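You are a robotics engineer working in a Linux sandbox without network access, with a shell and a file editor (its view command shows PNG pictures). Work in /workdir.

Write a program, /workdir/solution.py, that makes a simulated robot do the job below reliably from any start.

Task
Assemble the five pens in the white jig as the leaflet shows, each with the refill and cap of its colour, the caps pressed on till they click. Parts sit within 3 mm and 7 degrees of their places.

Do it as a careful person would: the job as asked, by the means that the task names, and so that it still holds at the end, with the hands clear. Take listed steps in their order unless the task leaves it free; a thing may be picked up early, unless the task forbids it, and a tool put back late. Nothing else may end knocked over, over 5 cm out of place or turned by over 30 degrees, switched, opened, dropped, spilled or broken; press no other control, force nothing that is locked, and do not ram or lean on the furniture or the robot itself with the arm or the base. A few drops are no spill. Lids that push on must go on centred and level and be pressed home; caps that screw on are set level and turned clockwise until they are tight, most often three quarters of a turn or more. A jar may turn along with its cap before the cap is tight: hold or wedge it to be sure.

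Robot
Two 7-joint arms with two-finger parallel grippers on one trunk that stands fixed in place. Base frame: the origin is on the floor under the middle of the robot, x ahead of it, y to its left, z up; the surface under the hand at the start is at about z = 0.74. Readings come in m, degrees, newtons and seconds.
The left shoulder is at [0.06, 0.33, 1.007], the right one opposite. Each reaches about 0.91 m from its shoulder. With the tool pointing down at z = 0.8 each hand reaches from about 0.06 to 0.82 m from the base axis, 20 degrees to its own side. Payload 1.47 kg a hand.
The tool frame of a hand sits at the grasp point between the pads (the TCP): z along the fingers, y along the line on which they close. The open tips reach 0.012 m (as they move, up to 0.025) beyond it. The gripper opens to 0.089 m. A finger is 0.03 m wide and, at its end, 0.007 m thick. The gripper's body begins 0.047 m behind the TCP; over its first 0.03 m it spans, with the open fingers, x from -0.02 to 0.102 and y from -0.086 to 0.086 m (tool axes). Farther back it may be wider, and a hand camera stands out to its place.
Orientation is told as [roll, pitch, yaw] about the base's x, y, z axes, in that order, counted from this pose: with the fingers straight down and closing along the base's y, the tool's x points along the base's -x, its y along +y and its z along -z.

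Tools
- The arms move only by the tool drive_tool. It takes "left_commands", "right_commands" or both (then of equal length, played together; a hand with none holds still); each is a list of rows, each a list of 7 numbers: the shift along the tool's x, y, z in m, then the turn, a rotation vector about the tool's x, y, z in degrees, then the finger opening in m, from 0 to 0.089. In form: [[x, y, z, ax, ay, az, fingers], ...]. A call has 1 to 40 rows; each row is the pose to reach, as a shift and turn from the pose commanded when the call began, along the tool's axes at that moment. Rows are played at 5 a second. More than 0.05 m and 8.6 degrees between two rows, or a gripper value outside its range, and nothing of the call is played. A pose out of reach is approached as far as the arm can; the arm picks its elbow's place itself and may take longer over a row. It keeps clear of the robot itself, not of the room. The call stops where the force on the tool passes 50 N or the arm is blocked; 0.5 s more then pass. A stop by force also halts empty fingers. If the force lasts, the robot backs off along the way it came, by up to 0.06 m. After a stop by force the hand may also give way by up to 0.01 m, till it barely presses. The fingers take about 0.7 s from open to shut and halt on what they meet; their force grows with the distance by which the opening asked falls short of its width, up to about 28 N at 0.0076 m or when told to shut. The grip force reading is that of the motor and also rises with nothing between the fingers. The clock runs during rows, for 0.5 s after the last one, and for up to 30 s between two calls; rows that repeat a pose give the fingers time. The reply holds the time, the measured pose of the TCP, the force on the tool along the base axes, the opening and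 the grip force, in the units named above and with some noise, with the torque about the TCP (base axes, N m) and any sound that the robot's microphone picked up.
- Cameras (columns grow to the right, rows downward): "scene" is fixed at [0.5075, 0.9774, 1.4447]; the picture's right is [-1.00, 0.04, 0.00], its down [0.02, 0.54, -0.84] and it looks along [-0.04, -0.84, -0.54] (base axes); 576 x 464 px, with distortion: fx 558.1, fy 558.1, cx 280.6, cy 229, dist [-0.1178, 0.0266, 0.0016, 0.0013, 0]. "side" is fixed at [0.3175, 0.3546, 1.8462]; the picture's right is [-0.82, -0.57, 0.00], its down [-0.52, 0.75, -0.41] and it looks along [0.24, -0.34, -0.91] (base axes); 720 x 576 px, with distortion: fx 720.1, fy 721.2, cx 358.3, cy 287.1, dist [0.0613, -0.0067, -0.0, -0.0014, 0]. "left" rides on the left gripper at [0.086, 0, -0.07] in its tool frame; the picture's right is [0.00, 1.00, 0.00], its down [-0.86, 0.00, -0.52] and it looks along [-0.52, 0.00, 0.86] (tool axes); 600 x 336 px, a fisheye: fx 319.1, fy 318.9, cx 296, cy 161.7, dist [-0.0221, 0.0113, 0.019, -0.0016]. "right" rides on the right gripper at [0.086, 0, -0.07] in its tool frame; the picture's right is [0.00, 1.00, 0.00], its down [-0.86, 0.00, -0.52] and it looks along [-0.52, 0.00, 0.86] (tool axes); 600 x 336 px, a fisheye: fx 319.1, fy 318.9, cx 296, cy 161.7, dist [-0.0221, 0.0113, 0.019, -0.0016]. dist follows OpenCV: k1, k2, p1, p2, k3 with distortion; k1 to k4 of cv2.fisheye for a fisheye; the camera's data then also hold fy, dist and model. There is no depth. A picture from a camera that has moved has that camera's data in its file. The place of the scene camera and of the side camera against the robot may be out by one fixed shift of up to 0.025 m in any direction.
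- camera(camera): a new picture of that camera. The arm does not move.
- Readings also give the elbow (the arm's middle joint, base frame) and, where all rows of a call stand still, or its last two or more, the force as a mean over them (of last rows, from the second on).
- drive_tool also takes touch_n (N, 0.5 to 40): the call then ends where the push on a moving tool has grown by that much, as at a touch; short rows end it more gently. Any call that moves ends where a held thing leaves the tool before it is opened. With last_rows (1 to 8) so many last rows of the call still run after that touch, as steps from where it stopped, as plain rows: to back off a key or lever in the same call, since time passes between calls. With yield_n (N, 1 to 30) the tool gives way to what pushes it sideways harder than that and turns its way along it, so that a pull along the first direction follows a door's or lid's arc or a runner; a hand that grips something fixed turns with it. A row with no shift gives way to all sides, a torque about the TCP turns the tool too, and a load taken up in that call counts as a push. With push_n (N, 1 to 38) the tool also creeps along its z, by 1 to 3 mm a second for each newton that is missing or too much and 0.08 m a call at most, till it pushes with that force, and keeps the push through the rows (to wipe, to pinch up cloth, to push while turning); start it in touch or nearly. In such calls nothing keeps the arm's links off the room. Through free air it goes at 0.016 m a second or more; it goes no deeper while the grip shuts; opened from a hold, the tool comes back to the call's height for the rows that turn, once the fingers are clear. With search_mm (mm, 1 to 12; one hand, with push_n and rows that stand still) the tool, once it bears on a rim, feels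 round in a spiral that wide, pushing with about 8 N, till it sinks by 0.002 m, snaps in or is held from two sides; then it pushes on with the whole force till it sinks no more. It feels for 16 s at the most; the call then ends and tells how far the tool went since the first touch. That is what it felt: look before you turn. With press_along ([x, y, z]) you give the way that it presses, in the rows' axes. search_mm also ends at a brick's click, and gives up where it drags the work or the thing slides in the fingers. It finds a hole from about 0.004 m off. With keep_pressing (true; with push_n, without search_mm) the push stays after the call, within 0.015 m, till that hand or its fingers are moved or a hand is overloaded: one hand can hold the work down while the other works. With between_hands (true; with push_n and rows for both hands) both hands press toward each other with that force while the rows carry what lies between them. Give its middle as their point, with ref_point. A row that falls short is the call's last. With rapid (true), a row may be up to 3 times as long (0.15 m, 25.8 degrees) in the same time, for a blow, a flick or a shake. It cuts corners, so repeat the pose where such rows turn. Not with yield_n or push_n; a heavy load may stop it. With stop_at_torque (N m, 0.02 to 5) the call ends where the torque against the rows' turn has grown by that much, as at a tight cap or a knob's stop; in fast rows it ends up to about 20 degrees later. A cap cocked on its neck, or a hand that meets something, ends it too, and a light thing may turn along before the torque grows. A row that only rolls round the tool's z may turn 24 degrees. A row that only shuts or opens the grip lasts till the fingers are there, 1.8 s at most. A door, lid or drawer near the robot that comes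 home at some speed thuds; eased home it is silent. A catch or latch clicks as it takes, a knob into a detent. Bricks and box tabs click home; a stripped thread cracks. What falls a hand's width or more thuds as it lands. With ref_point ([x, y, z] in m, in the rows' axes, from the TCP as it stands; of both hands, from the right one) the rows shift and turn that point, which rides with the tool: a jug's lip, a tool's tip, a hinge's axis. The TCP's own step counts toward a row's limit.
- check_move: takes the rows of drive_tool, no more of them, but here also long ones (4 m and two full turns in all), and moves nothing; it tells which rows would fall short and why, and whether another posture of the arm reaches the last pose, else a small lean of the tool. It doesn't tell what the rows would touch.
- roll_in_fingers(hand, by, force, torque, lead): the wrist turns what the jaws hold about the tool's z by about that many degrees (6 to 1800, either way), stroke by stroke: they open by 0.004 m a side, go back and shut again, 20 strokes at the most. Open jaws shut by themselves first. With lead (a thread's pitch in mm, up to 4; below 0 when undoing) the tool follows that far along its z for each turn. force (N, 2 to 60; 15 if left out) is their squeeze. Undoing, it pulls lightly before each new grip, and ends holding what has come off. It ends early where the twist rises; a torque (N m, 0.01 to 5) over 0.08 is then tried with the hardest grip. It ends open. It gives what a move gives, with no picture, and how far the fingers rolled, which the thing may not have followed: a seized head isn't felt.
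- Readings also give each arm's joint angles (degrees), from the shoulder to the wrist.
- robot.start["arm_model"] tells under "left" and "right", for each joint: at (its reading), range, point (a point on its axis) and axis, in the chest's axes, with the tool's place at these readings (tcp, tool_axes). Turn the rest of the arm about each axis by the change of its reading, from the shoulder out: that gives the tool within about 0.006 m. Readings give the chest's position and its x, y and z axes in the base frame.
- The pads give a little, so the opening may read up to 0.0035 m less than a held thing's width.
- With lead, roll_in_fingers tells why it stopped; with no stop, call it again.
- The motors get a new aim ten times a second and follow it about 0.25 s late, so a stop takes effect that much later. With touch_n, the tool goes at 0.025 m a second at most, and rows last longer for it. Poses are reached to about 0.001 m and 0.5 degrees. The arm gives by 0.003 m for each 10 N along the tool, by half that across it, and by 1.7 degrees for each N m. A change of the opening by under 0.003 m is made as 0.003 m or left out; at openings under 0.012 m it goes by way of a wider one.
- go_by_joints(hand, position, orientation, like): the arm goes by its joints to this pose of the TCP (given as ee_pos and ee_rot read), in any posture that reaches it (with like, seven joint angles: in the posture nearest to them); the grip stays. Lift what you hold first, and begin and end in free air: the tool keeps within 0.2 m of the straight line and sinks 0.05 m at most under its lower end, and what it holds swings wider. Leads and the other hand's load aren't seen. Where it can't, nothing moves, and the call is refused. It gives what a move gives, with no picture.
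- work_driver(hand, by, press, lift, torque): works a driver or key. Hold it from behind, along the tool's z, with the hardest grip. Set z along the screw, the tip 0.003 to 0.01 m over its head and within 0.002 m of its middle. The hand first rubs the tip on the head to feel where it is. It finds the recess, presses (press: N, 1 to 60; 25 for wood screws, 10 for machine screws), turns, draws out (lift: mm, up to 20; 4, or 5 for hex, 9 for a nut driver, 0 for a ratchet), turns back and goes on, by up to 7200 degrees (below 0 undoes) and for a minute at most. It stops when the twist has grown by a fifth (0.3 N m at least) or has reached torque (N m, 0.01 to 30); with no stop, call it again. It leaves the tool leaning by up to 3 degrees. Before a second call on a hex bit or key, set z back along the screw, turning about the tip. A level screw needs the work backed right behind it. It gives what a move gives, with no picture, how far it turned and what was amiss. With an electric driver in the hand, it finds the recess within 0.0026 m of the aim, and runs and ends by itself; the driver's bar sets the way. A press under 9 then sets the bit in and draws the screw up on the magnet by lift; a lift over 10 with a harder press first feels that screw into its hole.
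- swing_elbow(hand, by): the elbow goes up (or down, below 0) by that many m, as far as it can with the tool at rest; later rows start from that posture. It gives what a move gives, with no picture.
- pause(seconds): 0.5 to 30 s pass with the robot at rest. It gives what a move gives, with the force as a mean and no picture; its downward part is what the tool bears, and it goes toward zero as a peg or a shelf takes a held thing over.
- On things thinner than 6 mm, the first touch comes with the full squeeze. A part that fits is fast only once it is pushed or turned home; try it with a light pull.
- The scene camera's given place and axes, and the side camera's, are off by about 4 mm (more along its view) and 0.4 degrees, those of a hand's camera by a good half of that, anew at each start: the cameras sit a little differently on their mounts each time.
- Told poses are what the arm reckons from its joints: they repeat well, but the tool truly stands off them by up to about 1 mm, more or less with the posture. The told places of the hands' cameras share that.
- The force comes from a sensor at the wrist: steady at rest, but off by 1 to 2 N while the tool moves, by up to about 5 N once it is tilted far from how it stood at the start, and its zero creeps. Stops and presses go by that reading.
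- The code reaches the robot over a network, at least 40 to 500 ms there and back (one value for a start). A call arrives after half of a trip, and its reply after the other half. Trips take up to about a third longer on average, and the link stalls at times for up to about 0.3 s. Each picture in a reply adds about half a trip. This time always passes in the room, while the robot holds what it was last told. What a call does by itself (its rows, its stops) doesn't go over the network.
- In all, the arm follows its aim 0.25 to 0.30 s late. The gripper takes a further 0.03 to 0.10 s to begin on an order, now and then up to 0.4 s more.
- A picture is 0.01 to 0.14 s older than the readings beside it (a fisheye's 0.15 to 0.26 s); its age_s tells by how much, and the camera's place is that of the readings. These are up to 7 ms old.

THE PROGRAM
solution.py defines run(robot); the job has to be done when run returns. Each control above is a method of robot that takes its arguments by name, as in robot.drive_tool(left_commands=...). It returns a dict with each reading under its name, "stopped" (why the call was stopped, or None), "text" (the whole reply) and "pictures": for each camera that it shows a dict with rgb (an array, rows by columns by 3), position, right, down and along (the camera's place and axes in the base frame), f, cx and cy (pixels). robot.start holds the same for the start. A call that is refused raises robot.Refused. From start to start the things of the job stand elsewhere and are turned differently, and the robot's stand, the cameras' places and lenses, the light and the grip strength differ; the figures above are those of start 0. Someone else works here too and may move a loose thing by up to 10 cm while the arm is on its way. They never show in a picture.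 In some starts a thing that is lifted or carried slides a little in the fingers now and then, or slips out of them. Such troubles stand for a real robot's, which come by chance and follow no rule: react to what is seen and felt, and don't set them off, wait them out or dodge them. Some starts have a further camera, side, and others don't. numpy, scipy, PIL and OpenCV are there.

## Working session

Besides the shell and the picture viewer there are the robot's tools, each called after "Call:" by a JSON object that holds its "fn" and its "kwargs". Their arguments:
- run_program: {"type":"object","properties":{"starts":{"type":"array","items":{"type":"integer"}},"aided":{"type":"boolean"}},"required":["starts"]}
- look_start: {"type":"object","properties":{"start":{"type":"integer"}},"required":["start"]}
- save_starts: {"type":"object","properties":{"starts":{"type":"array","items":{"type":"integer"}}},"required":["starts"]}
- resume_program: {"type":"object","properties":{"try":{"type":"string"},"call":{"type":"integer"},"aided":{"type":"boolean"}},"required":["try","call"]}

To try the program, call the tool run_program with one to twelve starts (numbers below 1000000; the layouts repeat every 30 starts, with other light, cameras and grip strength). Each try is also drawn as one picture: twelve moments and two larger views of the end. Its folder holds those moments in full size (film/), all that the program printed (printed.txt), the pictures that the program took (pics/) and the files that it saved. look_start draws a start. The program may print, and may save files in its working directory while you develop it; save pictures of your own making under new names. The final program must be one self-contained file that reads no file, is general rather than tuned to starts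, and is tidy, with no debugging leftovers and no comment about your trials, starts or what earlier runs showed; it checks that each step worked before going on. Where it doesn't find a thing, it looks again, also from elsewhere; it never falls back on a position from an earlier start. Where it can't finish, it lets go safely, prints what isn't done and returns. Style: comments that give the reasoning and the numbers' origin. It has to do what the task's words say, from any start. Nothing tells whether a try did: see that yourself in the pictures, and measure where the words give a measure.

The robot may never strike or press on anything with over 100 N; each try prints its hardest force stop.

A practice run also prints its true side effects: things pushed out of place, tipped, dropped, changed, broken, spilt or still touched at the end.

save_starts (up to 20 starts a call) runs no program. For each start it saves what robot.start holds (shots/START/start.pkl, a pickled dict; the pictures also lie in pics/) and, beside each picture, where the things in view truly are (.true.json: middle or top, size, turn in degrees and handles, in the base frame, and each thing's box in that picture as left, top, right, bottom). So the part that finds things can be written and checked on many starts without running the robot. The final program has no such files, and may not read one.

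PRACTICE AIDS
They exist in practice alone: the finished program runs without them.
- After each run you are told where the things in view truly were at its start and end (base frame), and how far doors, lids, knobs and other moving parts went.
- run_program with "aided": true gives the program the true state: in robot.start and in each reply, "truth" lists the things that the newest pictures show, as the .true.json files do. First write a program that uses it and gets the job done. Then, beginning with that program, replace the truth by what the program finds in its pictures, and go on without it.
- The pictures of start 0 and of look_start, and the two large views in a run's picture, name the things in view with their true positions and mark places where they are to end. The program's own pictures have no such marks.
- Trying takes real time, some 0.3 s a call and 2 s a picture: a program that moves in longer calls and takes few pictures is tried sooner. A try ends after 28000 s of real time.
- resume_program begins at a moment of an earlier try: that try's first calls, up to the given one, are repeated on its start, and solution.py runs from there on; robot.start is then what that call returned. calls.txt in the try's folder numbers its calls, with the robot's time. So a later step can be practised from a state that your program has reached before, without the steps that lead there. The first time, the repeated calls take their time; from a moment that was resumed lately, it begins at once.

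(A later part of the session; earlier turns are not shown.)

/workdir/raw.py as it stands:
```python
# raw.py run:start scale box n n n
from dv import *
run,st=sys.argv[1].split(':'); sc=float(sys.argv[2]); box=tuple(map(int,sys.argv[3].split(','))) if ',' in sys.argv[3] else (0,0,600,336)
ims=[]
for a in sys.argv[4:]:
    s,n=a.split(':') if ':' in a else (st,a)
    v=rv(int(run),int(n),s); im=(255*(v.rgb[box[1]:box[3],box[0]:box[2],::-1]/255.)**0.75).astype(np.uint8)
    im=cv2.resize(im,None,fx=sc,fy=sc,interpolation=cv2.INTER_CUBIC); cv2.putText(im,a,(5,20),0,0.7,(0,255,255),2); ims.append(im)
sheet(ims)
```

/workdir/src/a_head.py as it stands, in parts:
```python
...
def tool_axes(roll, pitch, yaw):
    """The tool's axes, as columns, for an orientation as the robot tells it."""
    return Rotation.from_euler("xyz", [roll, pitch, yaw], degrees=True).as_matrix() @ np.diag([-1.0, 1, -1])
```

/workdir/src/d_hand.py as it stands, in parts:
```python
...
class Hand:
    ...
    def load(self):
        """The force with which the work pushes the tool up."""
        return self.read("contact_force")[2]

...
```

```bash
cd /workdir; grep -n "" runs/016_start1/log.txt | sed -n '1,12p;30,75p' | cut -c1-210; tail -3 runs/016_start1/log.txt | cut -c1-200
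```

```text
1:  11.4      . 13 {} [0.5295 0.0391 1.0219] [-0.3, -0.2, -41.7] F [-0.1, 0.0, -0.1] op 0.0888 J [7.0, 16.3, 29.1, 89.6, -7.8, 76.0, 175.2]  
2:  12.7      . 3 {} [0.5299 0.0393 1.0203] [0.3, 0.1, -41.8] F [-0.3, 0.0, 0.3] op 0.0888 J [7.4, 16.6, 29.0, 89.3, -8.6, 76.3, 175.7]  
3:  12.7    look 1 [0.5299 0.0393 1.0203] [0.3, 0.1, -41.8]
4:  15.2      . 6 {} [0.6165 0.0894 0.9196] [-0.1, 0.0, -31.6] F [-0.3, -0.3, 0.5] op 0.0888 J [14.4, 29.1, 11.6, 85.9, -6.1, 65.5, 175.4]  
5:  15.2    look 2 [0.6165 0.0894 0.9196] [-0.1, 0.0, -31.6]
6:  17.8      . 8 {} [0.6164 0.0887 0.9204] [0.1, -0.1, -76.7] F [-0.4, 0.1, 0.3] op 0.0888 J [9.7, 29.7, 17.8, 85.8, -9.6, 65.8, 132.5]  
7:  17.8    look 3 [0.6164 0.0887 0.9204] [0.1, -0.1, -76.7]
8:  20.3      . 8 {} [0.6169 0.0902 0.9196] [0.1, 0.0, -121.8] F [0.0, 0.0, 0.3] op 0.0888 J [2.9, 31.1, 26.6, 85.8, -14.6, 66.4, 90.2]  
9:  20.3    look 4 [0.6169 0.0902 0.9196] [0.1, 0.0, -121.8]
10:  23.4      . 11 {} [0.5913 0.1046 1.0104] [0.0, 0.0, -51.7] F [-0.2, -0.1, 0.0] op 0.0888 J [10.5, 20.7, 15.7, 83.7, -5.6, 76.3, 154.9]  
11:  23.4    look 5 [0.5913 0.1046 1.0104] [0.0, 0.0, -51.7]
12:  25.6      . 6 {} [0.6166 0.0892 0.8899] [-0.1, -24.6, -31.4] F [-0.2, 0.0, 0.1] op 0.0888 J [10.5, 18.0, 12.8, 117.4, 0.4, 20.7, 170.0]  
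30:  43.8      . 3 {} [0.5132 0.2882 0.8717] [-0.1, -0.1, -29.7] F [0.1, -0.2, -0.1] op 0.0238 J [5.7, 4.5, -0.5, 128.5, 0.3, 47.0, 155.3]  
31:  45.1      . 3 {} [0.5132 0.2882 0.8718] [-0.1, -0.2, -30.2] F [-0.3, -0.2, 0.2] op 0.0238 J [5.6, 4.5, -0.5, 128.5, 0.3, 47.0, 154.8]  
32:  46.4      . 3 {} [0.512  0.2885 0.8719] [0.1, 0.3, -30.2] F [-0.3, -0.3, 0.5] op 0.0238 J [5.8, 4.4, -0.4, 128.4, -0.2, 47.4, 155.3]  
33:  49.6    drive 13 {'touch_n': 4} [0.5131 0.2881 0.8182] [0.2, 0.1, -29.9] F [-0.1, -0.1, 0.0] op 0.0238 J [5.9, 10.6, -0.5, 131.0, -0.1, 38.4, 155.6]  
34:  49.6    look 11 [0.5131 0.2881 0.8182] [0.2, 0.1, -29.9]
35:  49.6 follow -> True [0.5933 0.2643 1.6205]
36:  49.6    locate the barrel of pen 2 0.87 dfoot [ 0. -0.  0.] dtop [ 0.2 -0.1 -0. ] tilt 0.1 true-est [0.3 1.1 0. ] tilt 0
37:  51.5      . 1 {} [0.5132 0.2881 0.8183] [0.2, 0.1, -29.9] F [0.0, -0.2, 0.1] op 0.0139 J [5.9, 10.6, -0.5, 131.0, -0.1, 38.4, 155.6]  
38:  51.5 pick the barrel of pen 2 -> (foot [ 0.3 -0.  72.3] lean 0.0 side 0.0, -40) 
39:  54.0      . 9 {} [0.5127 0.2886 0.9421] [0.2, 0.1, -29.9] F [0.0, 0.1, -0.4] op 0.0139 J [6.0, -1.3, -0.7, 122.7, -0.3, 58.6, 155.6]  
40:  57.0      . 12 {} [0.6371 0.1185 0.8881] [0.0, -0.4, -39.8] F [-0.1, -0.1, -0.5] op 0.0139 J [14.5, 31.9, 7.2, 86.6, -4.1, 61.4, 162.7]  
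41:  57.0    look 12 [0.6371 0.1185 0.8881] [0.0, -0.4, -39.8]
42:  57.0    locate the barrel of pen 2 0.81 dfoot [ 0.  -0.2 -0.2] dtop [-0.  -0.  -0.2] tilt 0.5 true-est [0.9 1.6 0.4] tilt 1
43:  57.0 sight_held the barrel of pen 2 -> foot [ 0.1 -0.1 72.5] lean -0.1 side 0.1 
44:  58.8      . 3 {} [0.6374 0.1187 0.872 ] [0.0, 0.1, -39.8] F [0.1, -0.2, -0.3] op 0.0139 J [14.8, 33.2, 6.8, 87.0, -4.4, 60.0, 162.9]  
45:  60.1      . 3 {} [0.6374 0.1187 0.872 ] [0.0, 0.1, -40.3] F [-0.1, -0.3, -0.4] op 0.0139 J [14.8, 33.3, 6.9, 87.0, -4.4, 60.0, 162.5]  
46:  61.4      . 3 {} [0.6366 0.1179 0.8733] [0.0, 0.1, -39.8] F [-0.1, -0.3, -0.3] op 0.0139 J [14.9, 33.1, 6.8, 87.1, -4.4, 60.1, 163.0]  
47:  66.1    drive 21 {'touch_n': 4} [0.637  0.1185 0.8182] [0.0, 0.1, -40.3] F [0.0, -0.3, 0.2] op 0.0139 J [15.3, 37.2, 6.0, 89.9, -4.6, 53.2, 162.6] stopped in row 20 (left hand): the force on the tool chang
48:  66.1 set_down the barrel of pen 2 -> ([0.6367 0.1185 0.79  ], foot [ 0.1 -0.1 72.5] lean -0.1 side 0.1) 
49:  67.4      . 3 {} [0.637  0.1184 0.8182] [0.0, 0.1, -40.3] F [-0.4, -0.1, 0.2] op 0.0139 J [15.4, 37.2, 6.0, 89.8, -4.6, 53.3, 162.6]  
50:  68.5      . 1 {} [0.637  0.1184 0.8182] [0.0, 0.1, -39.8] F [-0.4, -0.2, 0.1] op 0.0241 J [15.4, 37.2, 5.9, 89.8, -4.6, 53.3, 163.1]  
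51:  70.2      . 5 {} [0.6367 0.1188 0.8717] [0.1, 0.1, -39.8] F [0.0, -0.1, 0.0] op 0.0241 J [15.6, 33.1, 5.8, 87.3, -3.7, 59.9, 162.5]  
52:  70.2    look 13 [0.6367 0.1188 0.8717] [0.1, 0.1, -39.8]
53:  70.2    locate the barrel of pen 2 0.91 dfoot [ 0.1 -0.1  0. ] dtop [-0.2  0.5 -0. ] tilt 0.5 true-est [1.6 1.  0. ] tilt 0
54:  70.2 assemble the barrel of pen 2 -> None 
55:  70.2 plan the barrel of pen 4 -> (0, -30, -45) 
56:  73.3      . 9 {} [0.5532 0.2898 0.8718] [0.0, -0.1, -30.0] F [-0.1, 0.1, -0.6] op 0.0241 J [5.4, 11.3, -0.8, 119.6, 0.3, 49.0, 154.4]  
57:  73.3    look 14 [0.5532 0.2898 0.8718] [0.0, -0.1, -30.0]
58:  73.3 follow -> True [0.5931 0.2641 1.5267]
59:  73.3    locate the barrel of pen 4 0.81 dfoot [-0. -0.  0.] dtop [ 0.2  0.2 -0. ] tilt 0.2 true-est [0.5 1.9 0. ] tilt 0
60:  75.3      . 3 {} [0.5532 0.2884 0.872 ] [0.0, -0.1, -30.0] F [0.2, 0.1, -0.4] op 0.0241 J [5.5, 11.3, -0.7, 119.6, 0.3, 49.0, 154.6]  
61:  76.6      . 3 {} [0.5525 0.289  0.8719] [0.0, -0.1, -30.0] F [-0.2, 0.0, -0.3] op 0.0241 J [5.5, 11.1, -0.8, 119.8, 0.3, 49.0, 154.5]  
62:  79.9    drive 13 {'touch_n': 4} [0.5518 0.2892 0.8182] [0.0, -0.1, -30.0] F [-0.1, 0.0, -0.2] op 0.0241 J [5.6, 16.6, -1.0, 122.5, 0.6, 40.8, 154.2]  
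63:  79.9    look 15 [0.5518 0.2892 0.8182] [0.0, -0.1, -30.0]
64:  79.9 follow -> True [0.593  0.2641 1.4761]
65:  79.9    locate the barrel of pen 4 0.85 dfoot [ 0. -0.  0.] dtop [ 0.5 -0.1 -0. ] tilt 0.4 true-est [0.4 2.  0. ] tilt 0
66:  81.7      . 1 {} [0.5519 0.2891 0.8184] [0.1, 0.3, -30.0] F [0.1, -0.2, 0.2] op 0.0139 J [5.9, 16.8, -1.1, 122.1, 0.1, 41.4, 154.7]  
67:  81.7 pick the barrel of pen 4 -> (foot [-0.8  0.  72.4] lean 0.0 side 0.0, -45) 
68:  84.2      . 9 {} [0.5521 0.2897 0.9413] [-0.2, 0.3, -30.1] F [-0.5, -0.1, -0.5] op 0.0139 J [6.2, 6.2, -1.6, 113.8, 0.2, 60.4, 154.4]  
69:  87.6      . 13 {} [0.6352 0.0398 0.8878] [0.3, -0.2, -45.0] F [-0.2, -0.3, 0.1] op 0.0139 J [21.2, 38.5, 8.2, 76.0, -5.8, 65.5, 165.0]  
70:  87.6    look 16 [0.6352 0.0398 0.8878] [0.3, -0.2, -45.0]
71:  87.6    locate the barrel of pen 4 0.93 dfoot [-0.   0.1 -0.6] dtop [-0.2 -0.3 -0.6] tilt 0.6 true-est [1.1 1.9 0.2] tilt 1
72:  87.6 sight_held the barrel of pen 4 -> foot [-0.8  0.  73. ] lean 0.1 side -0.2 
73:  89.3      . 3 {} [0.6356 0.0391 0.8725] [-0.2, -0.2, -45.0] F [-0.2, -0.2, -0.2] op 0.0139 J [21.1, 39.8, 8.1, 76.5, -5.5, 64.0, 164.8]  
74:  90.6      . 3 {} [0.6357 0.039  0.8728] [-0.2, -0.2, -45.0] F [-0.3, -0.2, -0.1] op 0.0139 J [21.1, 39.7, 8.1, 76.5, -5.5, 64.0, 164.8]  
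75:  91.9      . 3 {} [0.6353 0.0389 0.8732] [0.4, 0.3, -45.0] F [-0.1, -0.3, -0.3] op 0.0139 J [21.6, 39.8, 7.8, 76.2, -6.0, 64.5, 165.2]  
 791.3    locate the cap of pen 4 0.78 dfoot [-0.8  0.2  0. ] dtop [ 0.2  0.4 -0. ] tilt 0.9 
 791.3 assemble the cap of pen 4 -> None 
 793.5      . 6 {} [0.6357 0.0381 1.0003] [-0.1, -4.2, -0.2] F [0.0, -0.1, 0.3] op 0.0244 J [23.3, 48.2, 24.2, 44.1, -20.6, 87.1, -139.9]  
```

```bash
cd /workdir; cat reach.py | head -60; python3 -c "
import pickle,glob
s=pickle.load(open(sorted(glob.glob('shots/*/start.pkl'))[0],'rb'))
for h in ('left','right'):
    m=s['arm_model'][h]
    print(h, m.keys() if isinstance(m,dict) else len(m))
    js=m['joints'] if isinstance(m,dict) and 'joints' in m else m
    print([j['range'] for j in js])
"; ls exp; cat exp/e1.py | head -70
```

```text
from cam0 import *
import json,glob
def find_jig(c):
    res=0.002; x0,x1,y0,y1=0.35,0.85,-0.3,0.35
    o=c.ortho(0.79,x0,x1,y0,y1,res).astype(np.float32).min(2)
    s=cv2.GaussianBlur(o,(0,0),1.2); bg=cv2.morphologyEx(s,cv2.MORPH_CLOSE,cv2.getStructuringElement(cv2.MORPH_ELLIPSE,(11,11)))
    d=(bg-s)
    best=None
    T=[]
    for k in range(-2,3):
        for dx in (0,12):
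            T.append(np.roll(d,(-dx,-k*20),(0,1)))
    T=np.sort(np.array(T),0); sc=T[:7].mean(0)
    i=np.unravel_index(sc.argmax(),sc.shape)
    return sc.max(),x1-i[0]*res,y1-i[1]*res
out={}
for s in range(30):
    d=pickle.load(open(f'shots/{s}/start.pkl','rb'))
    r=[find_jig(Cam(d['pictures'][n])) for n in ('right','left')]
    b=max(r)
    th={}
    for f in glob.glob(f'shots/{s}/pics/*.true.json'):
        for t in json.load(open(f))['things']: th[(t['name'],tuple(t['centre']))]=t
    P=lambda n:np.array([k[1] for k in th if k[0]==n])[:,:2]
    H=np.array([[b[1],b[2]+0.04*k] for k in range(-2,3)])
    SL=np.array([.06,.33]);SR=np.array([.06,-.33]); D=lambda p,S:np.linalg.norm(p-S,axis=1)
    print(s,np.round(b,3),'L hole %.3f R hole %.3f  bar %.3f ref %.3f ring %.3f'%(D(H,SL).max(),D(H,SR).max(),D(P('pen barrel'),SL).max(),D(P('pen refill'),SL).max(),D(P('centre ring'),SR).max()))
    out[s]=b[1:]
pickle.dump(out,open('tmp/jigs.pkl','wb'))
left dict_keys(['at', 'range', 'point', 'axis', 'slides', 'tcp', 'tool_axes'])
e1.py
e2.py

def _tr(hand,near,tag):
    hand.look(); o=[]
    for th in _TRUTH[0]:
        if np.linalg.norm(np.array(th['centre'][:2])-near[:2])<0.015: o.append((th['name'][4:10],np.round(np.array(th['centre'])-[*near[:2],0],4).tolist(),th['tilt']))
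    _log('EXP',tag,o)
def run(robot):
    c=Cell(robot); h=c.left
    c.right.park(); h.park()
    c.rack=rack=Rack((BARREL,REFILL),TABLE+36*MM)
    dots=c.calibrate(h); c.read_colours(c.find_rack(h),dots)
    P=list(rack.parts)
    for p in P[:5]:
        try: c.assemble(h,p)
        except Trouble: h.rise(0.95)
    for i,p in enumerate(P[5:]):
      try:
        hold,yaw=c.pick(h,p); hole=h.jig.hole(p.pen); h.rise(0.99)
        h.go(*carrying(hold,level(hole,NECK_TOP+HOVER),yaw),via=[carrying(hold,level(hole,0.887),yaw)])
        v=h.look(); hold=c.sight_held(h,v,p,hold,False); hole=c.sight_pen(h,v,p.pen,[p]); neck=c.in_pen(BARREL,p.pen).top
        off=turn(i*77)[:,0]*1.5*MM
        h.go(*carrying(hold,neck+off+10*MM*UP,yaw),precise=True)
        s=h.follow([carrying(hold,level(neck+off,0.81),yaw)],3*MM,touch_n=4)
        foot=lambda:(h.position+h.axes@hold.foot)
        _log('EXP entered',i,_f(foot()-[*neck[:2],0]),h.read('contact_force'))
        if s: h.rise(0.97); h.grip(0.02); continue
        if i==4:
            h.grip(0.016); h.rise(0.96); _tr(h,neck,'early release'); continue
        pos,ax=carrying(hold,level(neck+off,0.81),yaw); z0=h.load
        for k in range(16):
            c.nudge(h,pos,ax,1.5*MM); _log('EXP step',_f(foot()-[*neck[:2],0]),h.read('contact_force'))
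            if h.load-z0>(2,2,5,9)[i]: break
        _tr(h,neck,'pushed')
        if i==1:
            for a in range(0,720,60):
                q=pos-off+off*np.cos(np.radians(a))+np.cross(UP,off)*np.sin(np.radians(a))
                c.nudge(h,q,ax,0.3*MM); _log('EXP circle',_f(foot()-[*neck[:2],0]),h.read('contact_force'))
                if h.load-z0<0.7: break
        h.grip(0.016); h.rise(0.96); _tr(h,neck,'released')
      except Trouble: h.grip(0.02); h.rise(0.97)Traceback (most recent call last):
  File "<string>", line 8, in <module>
    print([j['range'] for j in js])
           ~^^^^^^^^^
TypeError: string indices must be integers, not 'str'
```

```bash
cd /workdir; grep -h EXP runs/018_start3/log.txt | cut -c1-75 | tail -3; python3 raw.py 18:1 5 130,0,320,130 75 76 77 78 3:75 3:76 3:77 3:78
```

```text
 390.6 EXP cap 2 0 views 63 drop [ 0.5275 -0.0196  0.91  ] []
 431.1 EXP cap 0 2 views 69 drop [ 0.5073 -0.0996  0.91  ] [('pen cap', [0.
 470.0 EXP cap 3 4 views 75 drop [ 0.5245 -0.1736  0.91  ] [('pen cap', [0.
```

View /workdir/tmp/a.png

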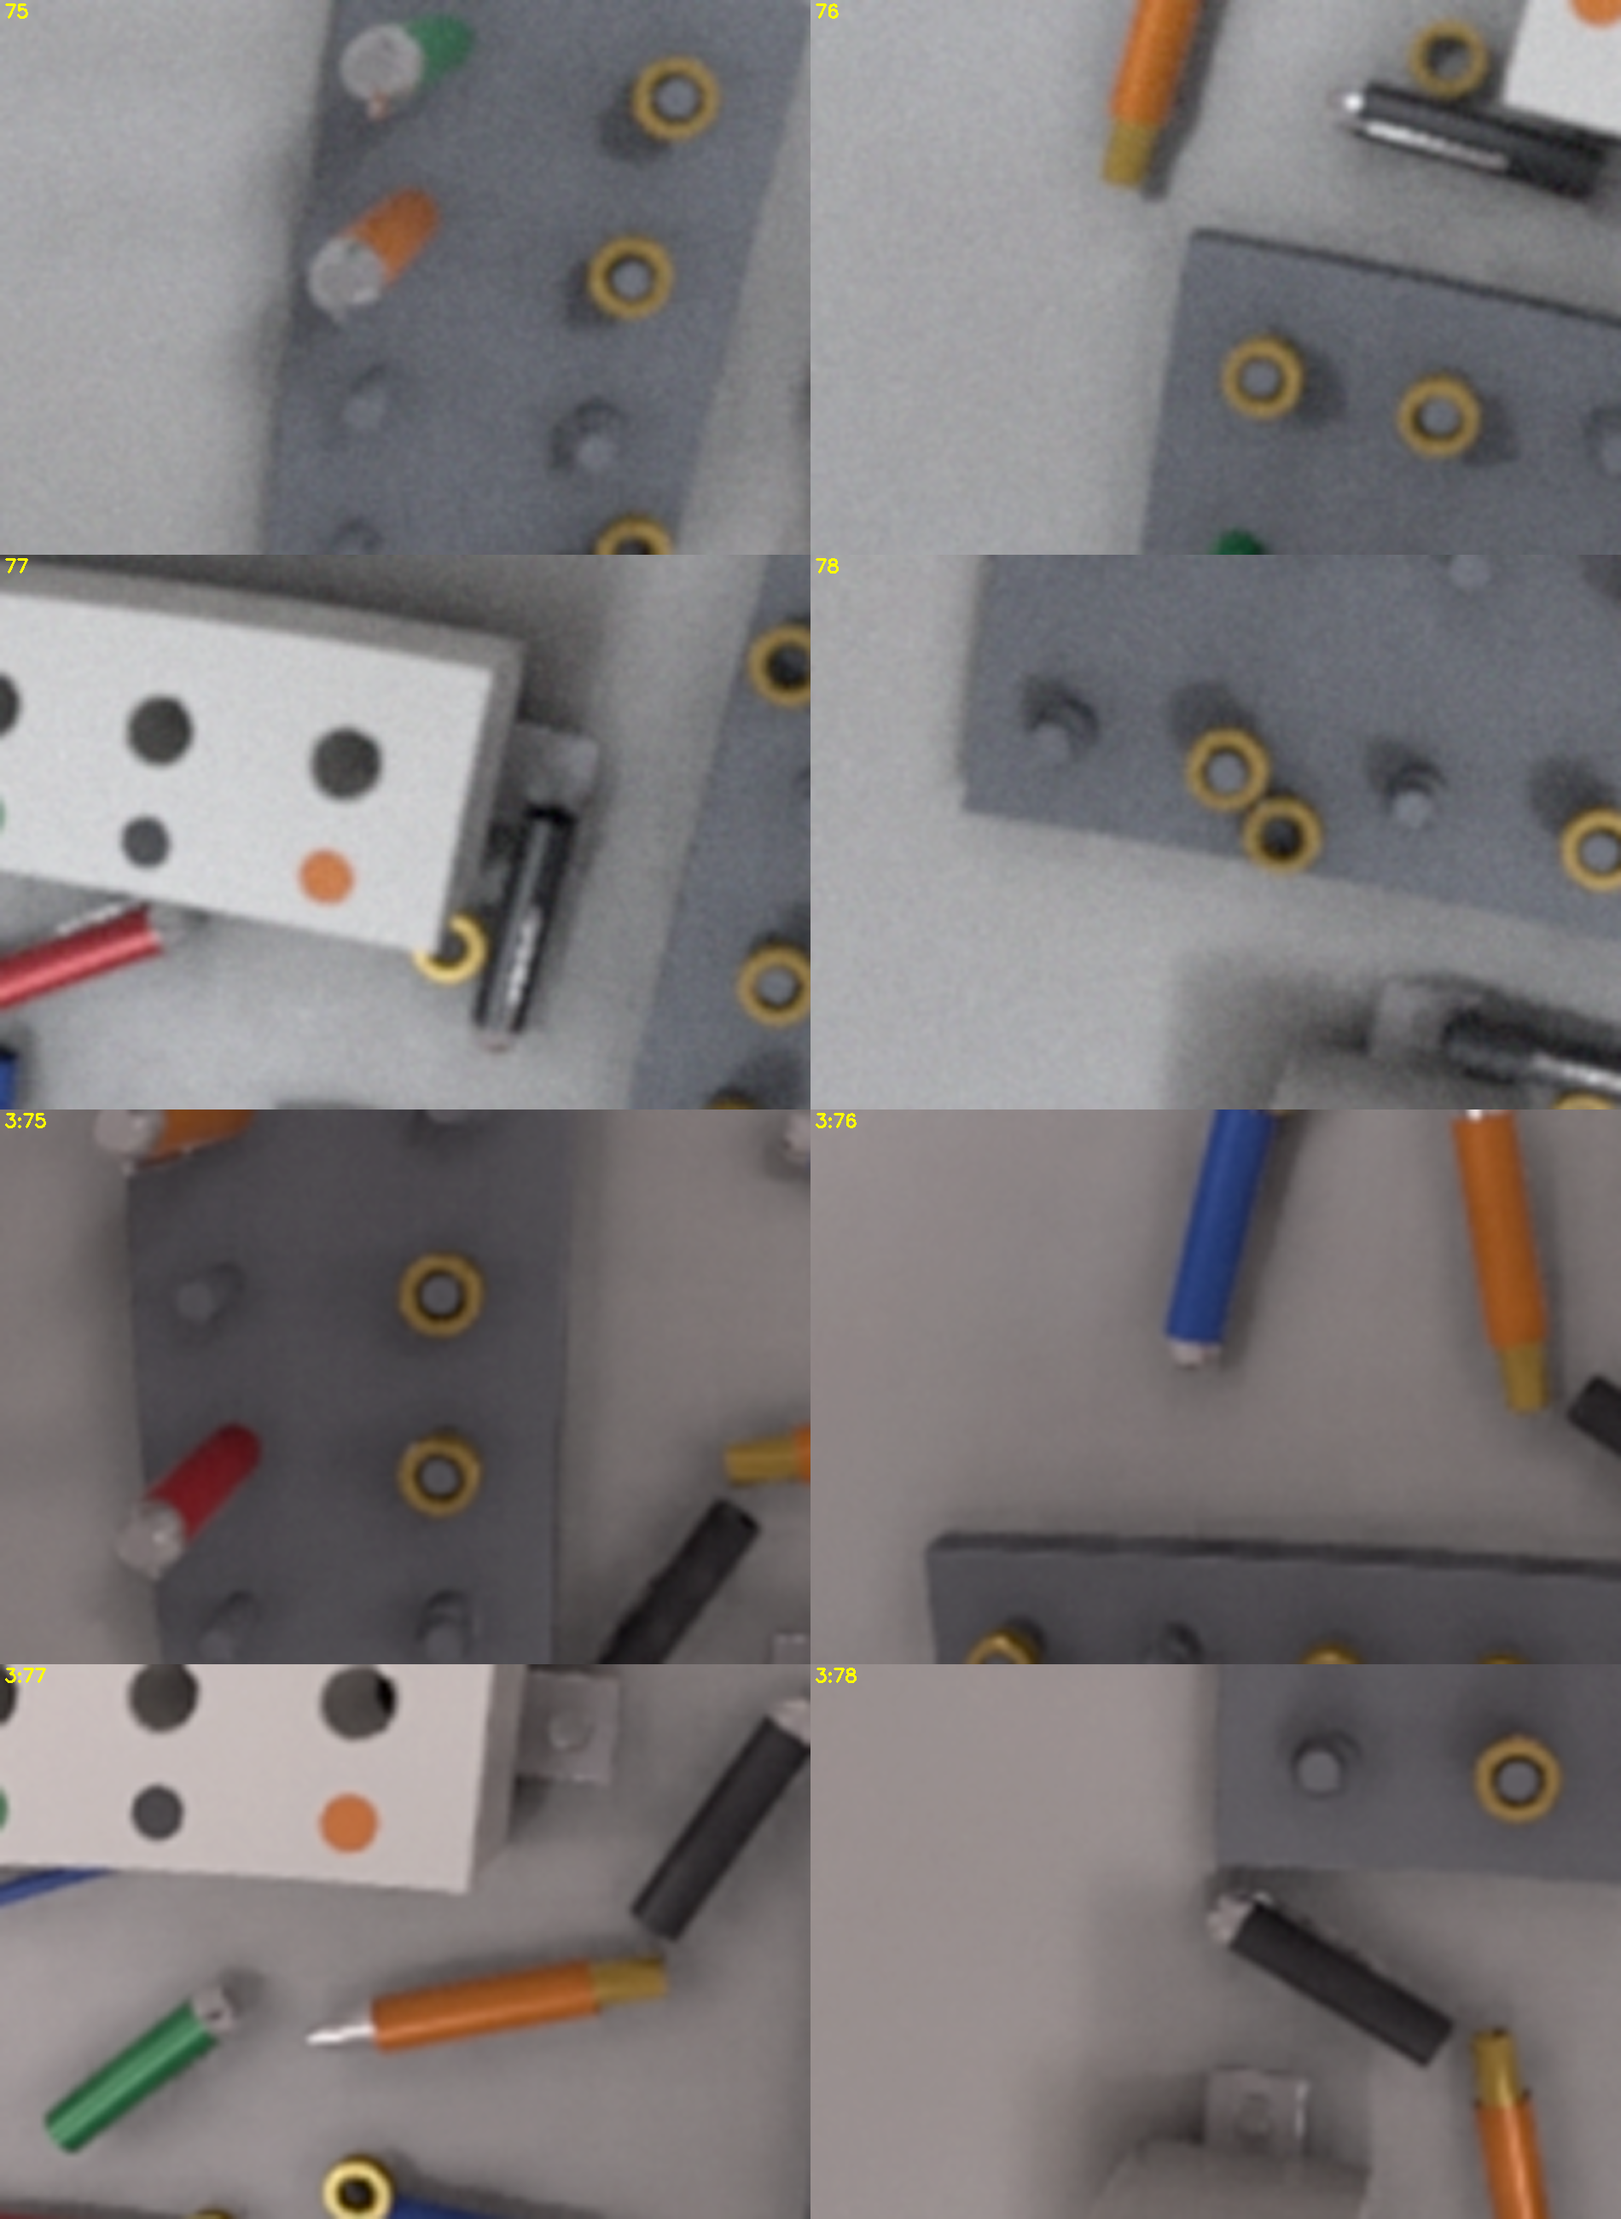

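```bash
cd /workdir; cat > ik.py <<'E'
from dv import *
S=pickle.load(open(sorted(glob.glob('shots/*/start.pkl'))[0],'rb'))
def fk(h,q):
    m=S['arm_model'][h]; p=np.array(m['tcp'],float); R=np.array(m['tool_axes'],float).T
    for i in range(6,-1,-1):
        r=Rotation.from_rotvec(np.array(m['axis'][i])*(q[i]-m['at'][i]),degrees=True).as_matrix(); o=np.array(m['point'][i])
        p=o+r@(p-o); R=r@R
    return p+S['chest position'],R
def ik(h,pos,ax,q0):
    m=S['arm_model'][h]; lo,hi=np.array(m['range']).T
    def f(q):
        p,R=fk(h,q); return np.r_[(p-pos)*1000,Rotation.from_matrix(R.T@ax).as_rotvec(degrees=True)*2,(q[2])*0.002]
    r=least_squares(f,np.clip(q0,lo+1,hi-1),bounds=(lo,hi)); return r.x,np.linalg.norm(r.fun[:6])
if __name__=='__main__':
    for h in ('left','right'): print(S['arm_model'][h]['range'])
    print(fk('left',S['left_joint angles']),S['left_ee_pos'])
    sh=np.array([.06,.33])
    for z,pitch,tw in ((0.77,45,-180),(0.77,0,-180),(0.84,-45,-10),(0.95,-45,-10),(0.77,45,-150),(0.77,45,-120),(0.77,45,-90),(0.77,-45,-10),(0.77,50,-180),(0.77,60,-180)):
        for x,y in ((0.40,0.05),(0.45,0.0),(0.5,0.1),(0.54,0.16),(0.55,0),(0.65,0.0),(0.69,-0.16)):
            b=np.degrees(np.arctan2(y-sh[1],x-sh[0]))
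            q,e=ik('left',np.array([x,y,z]),tool_axes(0,pitch,b+tw),[-b,20,0,110,0,20,175+tw])
            print(z,pitch,tw,(x,y),q.round(0),round(e,1)) if e>0.5 or (x,y)==(0.45,0.0) else 0
E
python3 ik.py
```

```text
[[-175.0, 175.0], [-116.0, 118.0], [-175.0, 175.0], [-3.0, 181.0], [-175.0, 175.0], [-95.0, 178.0], [-175.0, 175.0]]
[[-175.0, 175.0], [-116.0, 118.0], [-175.0, 175.0], [-3.0, 181.0], [-175.0, 175.0], [-95.0, 178.0], [-175.0, 175.0]]
(array([0.33052366, 0.62456186, 1.0511512 ]), array([[-1.0000009 ,  0.0010194 , -0.00157919],
       [ 0.00102124,  1.00000113, -0.00125978],
       [ 0.00157834, -0.00125985, -0.99999822]])) [0.3312, 0.6245, 1.0514]
0.77 45 -180 (0.45, 0.0) [ 40.  31.  -0. 147.  -0. -43.  -0.] 0.0
0.77 0 -180 (0.45, 0.0) [ 40.  25.  -0. 119.   0.  36.  -0.] 0.0
0.77 0 -180 (0.69, -0.16) [38. 81.  0. 23. -0. 62. -0.] 32.2
0.84 -45 -10 (0.45, 0.0) [  8.  17.  25. 150. -15. -30. 175.] 0.0
0.95 -45 -10 (0.45, 0.0) [ 48.  -5.   0. 140.  81.   2.  97.] 0.0
0.77 45 -150 (0.45, 0.0) [  44.   21.   -0.  132. -118.   27.  146.] 0.0
0.77 45 -120 (0.45, 0.0) [ 53.  26.  -0. 125. -77.  44. 138.] 0.0
0.77 45 -120 (0.69, -0.16) [ 55.  89. -44.  23.  -0.  57.  81.] 3.8
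0.77 45 -90 (0.45, 0.0) [ 56.  36.  -0. 108. -50.  63. 140.] 0.0
0.77 45 -90 (0.69, -0.16) [ 56.  88. -44.  23.  -0.  63. 102.] 40.9
0.77 -45 -10 (0.45, 0.0) [ 25.  32.   8. 147. -15. -42. 175.] 0.0
0.77 50 -180 (0.45, 0.0) [ 40.  35.   0. 148.  -0. -53.  -0.] 0.0
0.77 60 -180 (0.45, 0.0) [ 40.  45.  -0. 145.  -0. -70.  -0.] 0.0
```

```bash
cd /workdir; cat > tmp/ik2.py <<'E'
import sys; sys.path.insert(0,'/workdir')
from ik import *
sh=np.array([.06,.33])
for z,pitch in ((0.825,90),(0.825,70),(0.83,60),(0.86,90),(0.88,90),(0.96,90)):
    for x,y in ((0.52,0.12),(0.52,0.0),(0.57,0.12),(0.57,-0.1),(0.67,0.16),(0.67,-0.16)):
        b=np.degrees(np.arctan2(y-sh[1],x-sh[0])); o=[]
        for hd in (0,-20):
            q,e=ik('left',np.array([x,y,z]),tool_axes(0,pitch,hd-180),[-b,40,0,130,0,-60,0])
            o.append((q.round(0).astype(int).tolist(),float(round(e,1))))
        print(z,pitch,(x,y),*o)
m=S['arm_model']['left']; print(np.round(m['point'],3))
E
python3 tmp/ik2.py
```

```text
0.825 90 (0.52, 0.12) ([49, 62, -5, 130, 46, -95, 12], 0.0) ([68, 73, -36, 138, 29, -95, 43], 0.0)
0.825 90 (0.52, 0.0) ([58, 65, 0, 109, 58, -87, -5], 0.0) ([47, 62, 0, 122, 27, -94, 2], 0.0)
0.825 90 (0.57, 0.12) ([38, 62, 0, 122, 38, -94, 3], 0.0) ([50, 67, -26, 129, 18, -95, 27], 0.0)
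0.825 90 (0.57, -0.1) ([60, 78, 0, 73, 64, -76, -26], 0.0) ([52, 69, 0, 97, 33, -78, -7], 0.0)
0.825 90 (0.67, 0.16) ([26, 65, 0, 108, 26, -84, -3], 0.0) ([13, 65, 0, 112, -7, -86, 0], 0.0)
0.825 90 (0.67, -0.16) ([61, 98, -27, 28, 90, -46, -45], 20.4) ([49, 86, 0, 57, 36, -58, -21], 0.0)
0.825 70 (0.52, 0.12) ([45, 43, 0, 142, 44, -73, 3], 0.0) ([29, 42, 0, 148, 8, -80, 2], 0.0)
0.825 70 (0.52, 0.0) ([60, 49, 0, 120, 64, -65, -11], 0.0) ([48, 45, 0, 135, 28, -69, 0], 0.0)
0.825 70 (0.57, 0.12) ([40, 45, 0, 134, 40, -69, -1], 0.0) ([24, 43, 0, 140, 4, -74, 0], 0.0)
0.825 70 (0.57, -0.1) ([62, 63, 0, 84, 77, -58, -35], 0.0) ([54, 53, 0, 110, 39, -56, -12], 0.0)
0.825 70 (0.67, 0.16) ([27, 49, 0, 121, 29, -61, -5], 0.0) ([12, 48, 0, 124, -8, -62, 1], 0.0)
0.825 70 (0.67, -0.16) ([55, 88, 2, 28, 90, -45, -70], 15.2) ([51, 68, 0, 73, 49, -39, -30], 0.0)
0.83 60 (0.52, 0.12) ([46, 33, 0, 144, 47, -58, -3], 0.0) ([29, 30, 0, 152, 9, -63, 0], 0.0)
0.83 60 (0.52, 0.0) ([59, 41, 0, 121, 71, -52, -20], 0.0) ([48, 35, 0, 137, 31, -53, -5], 0.0)
0.83 60 (0.57, 0.12) ([40, 35, 0, 136, 44, -54, -7], 0.0) ([24, 33, 0, 144, 5, -57, 0], 0.0)
0.83 60 (0.57, -0.1) ([61, 58, 0, 82, 90, -49, -49], 0.0) ([54, 46, 0, 111, 47, -42, -20], 0.0)
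0.83 60 (0.67, 0.16) ([27, 41, 0, 123, 34, -46, -11], 0.0) ([12, 39, 0, 127, -9, -46, 3], 0.0)
0.83 60 (0.67, -0.16) ([50, 84, 18, 28, 90, -46, -83], 18.4) ([52, 65, 0, 66, 78, -28, -59], 0.0)
0.86 90 (0.52, 0.12) ([46, 54, -2, 135, 45, -95, 8], 0.0) ([67, 65, -37, 142, 25, -95, 39], 0.0)
0.86 90 (0.52, 0.0) ([58, 59, 0, 114, 58, -86, -6], 0.0) ([47, 56, 0, 127, 27, -92, 1], 0.0)
0.86 90 (0.57, 0.12) ([38, 56, 0, 127, 38, -92, 1], 0.0) ([43, 57, -19, 133, 12, -95, 18], 0.0)
0.86 90 (0.57, -0.1) ([60, 72, 0, 78, 64, -76, -27], 0.0) ([52, 63, 0, 102, 33, -77, -8], 0.0)
0.86 90 (0.67, 0.16) ([26, 59, 0, 113, 26, -83, -4], 0.0) ([13, 58, 0, 116, -7, -84, 1], 0.0)
0.86 90 (0.67, -0.16) ([61, 95, -24, 28, 90, -48, -50], 16.3) ([49, 79, 0, 64, 35, -58, -21], 0.0)
0.88 90 (0.52, 0.12) ([44, 50, 0, 137, 44, -95, 5], 0.0) ([65, 60, -36, 145, 21, -95, 35], 0.0)
0.88 90 (0.52, 0.0) ([58, 55, 0, 116, 58, -85, -8], 0.0) ([47, 52, 0, 129, 27, -91, 0], 0.0)
0.88 90 (0.57, 0.12) ([38, 52, 0, 129, 38, -90, 0], 0.0) ([30, 51, -6, 135, 6, -95, 5], 0.0)
0.88 90 (0.57, -0.1) ([60, 68, 0, 81, 64, -75, -28], 0.0) ([52, 59, 0, 104, 34, -76, -9], 0.0)
0.88 90 (0.67, 0.16) ([26, 56, 0, 115, 26, -82, -4], 0.0) ([13, 55, 0, 118, -8, -83, 1], 0.0)
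0.88 90 (0.67, -0.16) ([61, 93, -22, 28, 90, -49, -52], 14.4) ([49, 75, 0, 67, 35, -58, -21], 0.0)
0.96 90 (0.52, 0.12) ([45, 34, 0, 143, 45, -88, -2], 0.0) ([29, 31, 0, 151, 9, -92, 0], 0.0)
0.96 90 (0.52, 0.0) ([59, 42, 0, 121, 60, -81, -15], 0.0) ([48, 36, 0, 136, 28, -83, -4], 0.0)
0.96 90 (0.57, 0.12) ([39, 36, 0, 136, 40, -84, -5], 0.0) ([24, 34, 0, 143, 4, -86, 0], 0.0)
0.96 90 (0.57, -0.1) ([61, 57, 0, 87, 66, -73, -33], 0.0) ([53, 46, 0, 111, 35, -71, -13], 0.0)
0.96 90 (0.67, 0.16) ([26, 42, 0, 122, 27, -75, -7], 0.0) ([12, 40, 0, 126, -8, -76, 2], 0.0)
0.96 90 (0.67, -0.16) ([60, 85, -17, 28, 90, -51, -62], 9.4) ([50, 63, 0, 76, 37, -55, -24], 0.0)
[[0.06  0.33  0.   ]
 [0.06  0.33  0.   ]
 [0.016 0.266 0.282]
 [0.05  0.303 0.296]
 [0.282 0.567 0.291]
 [0.282 0.567 0.291]
 [0.331 0.624 0.194]]
```

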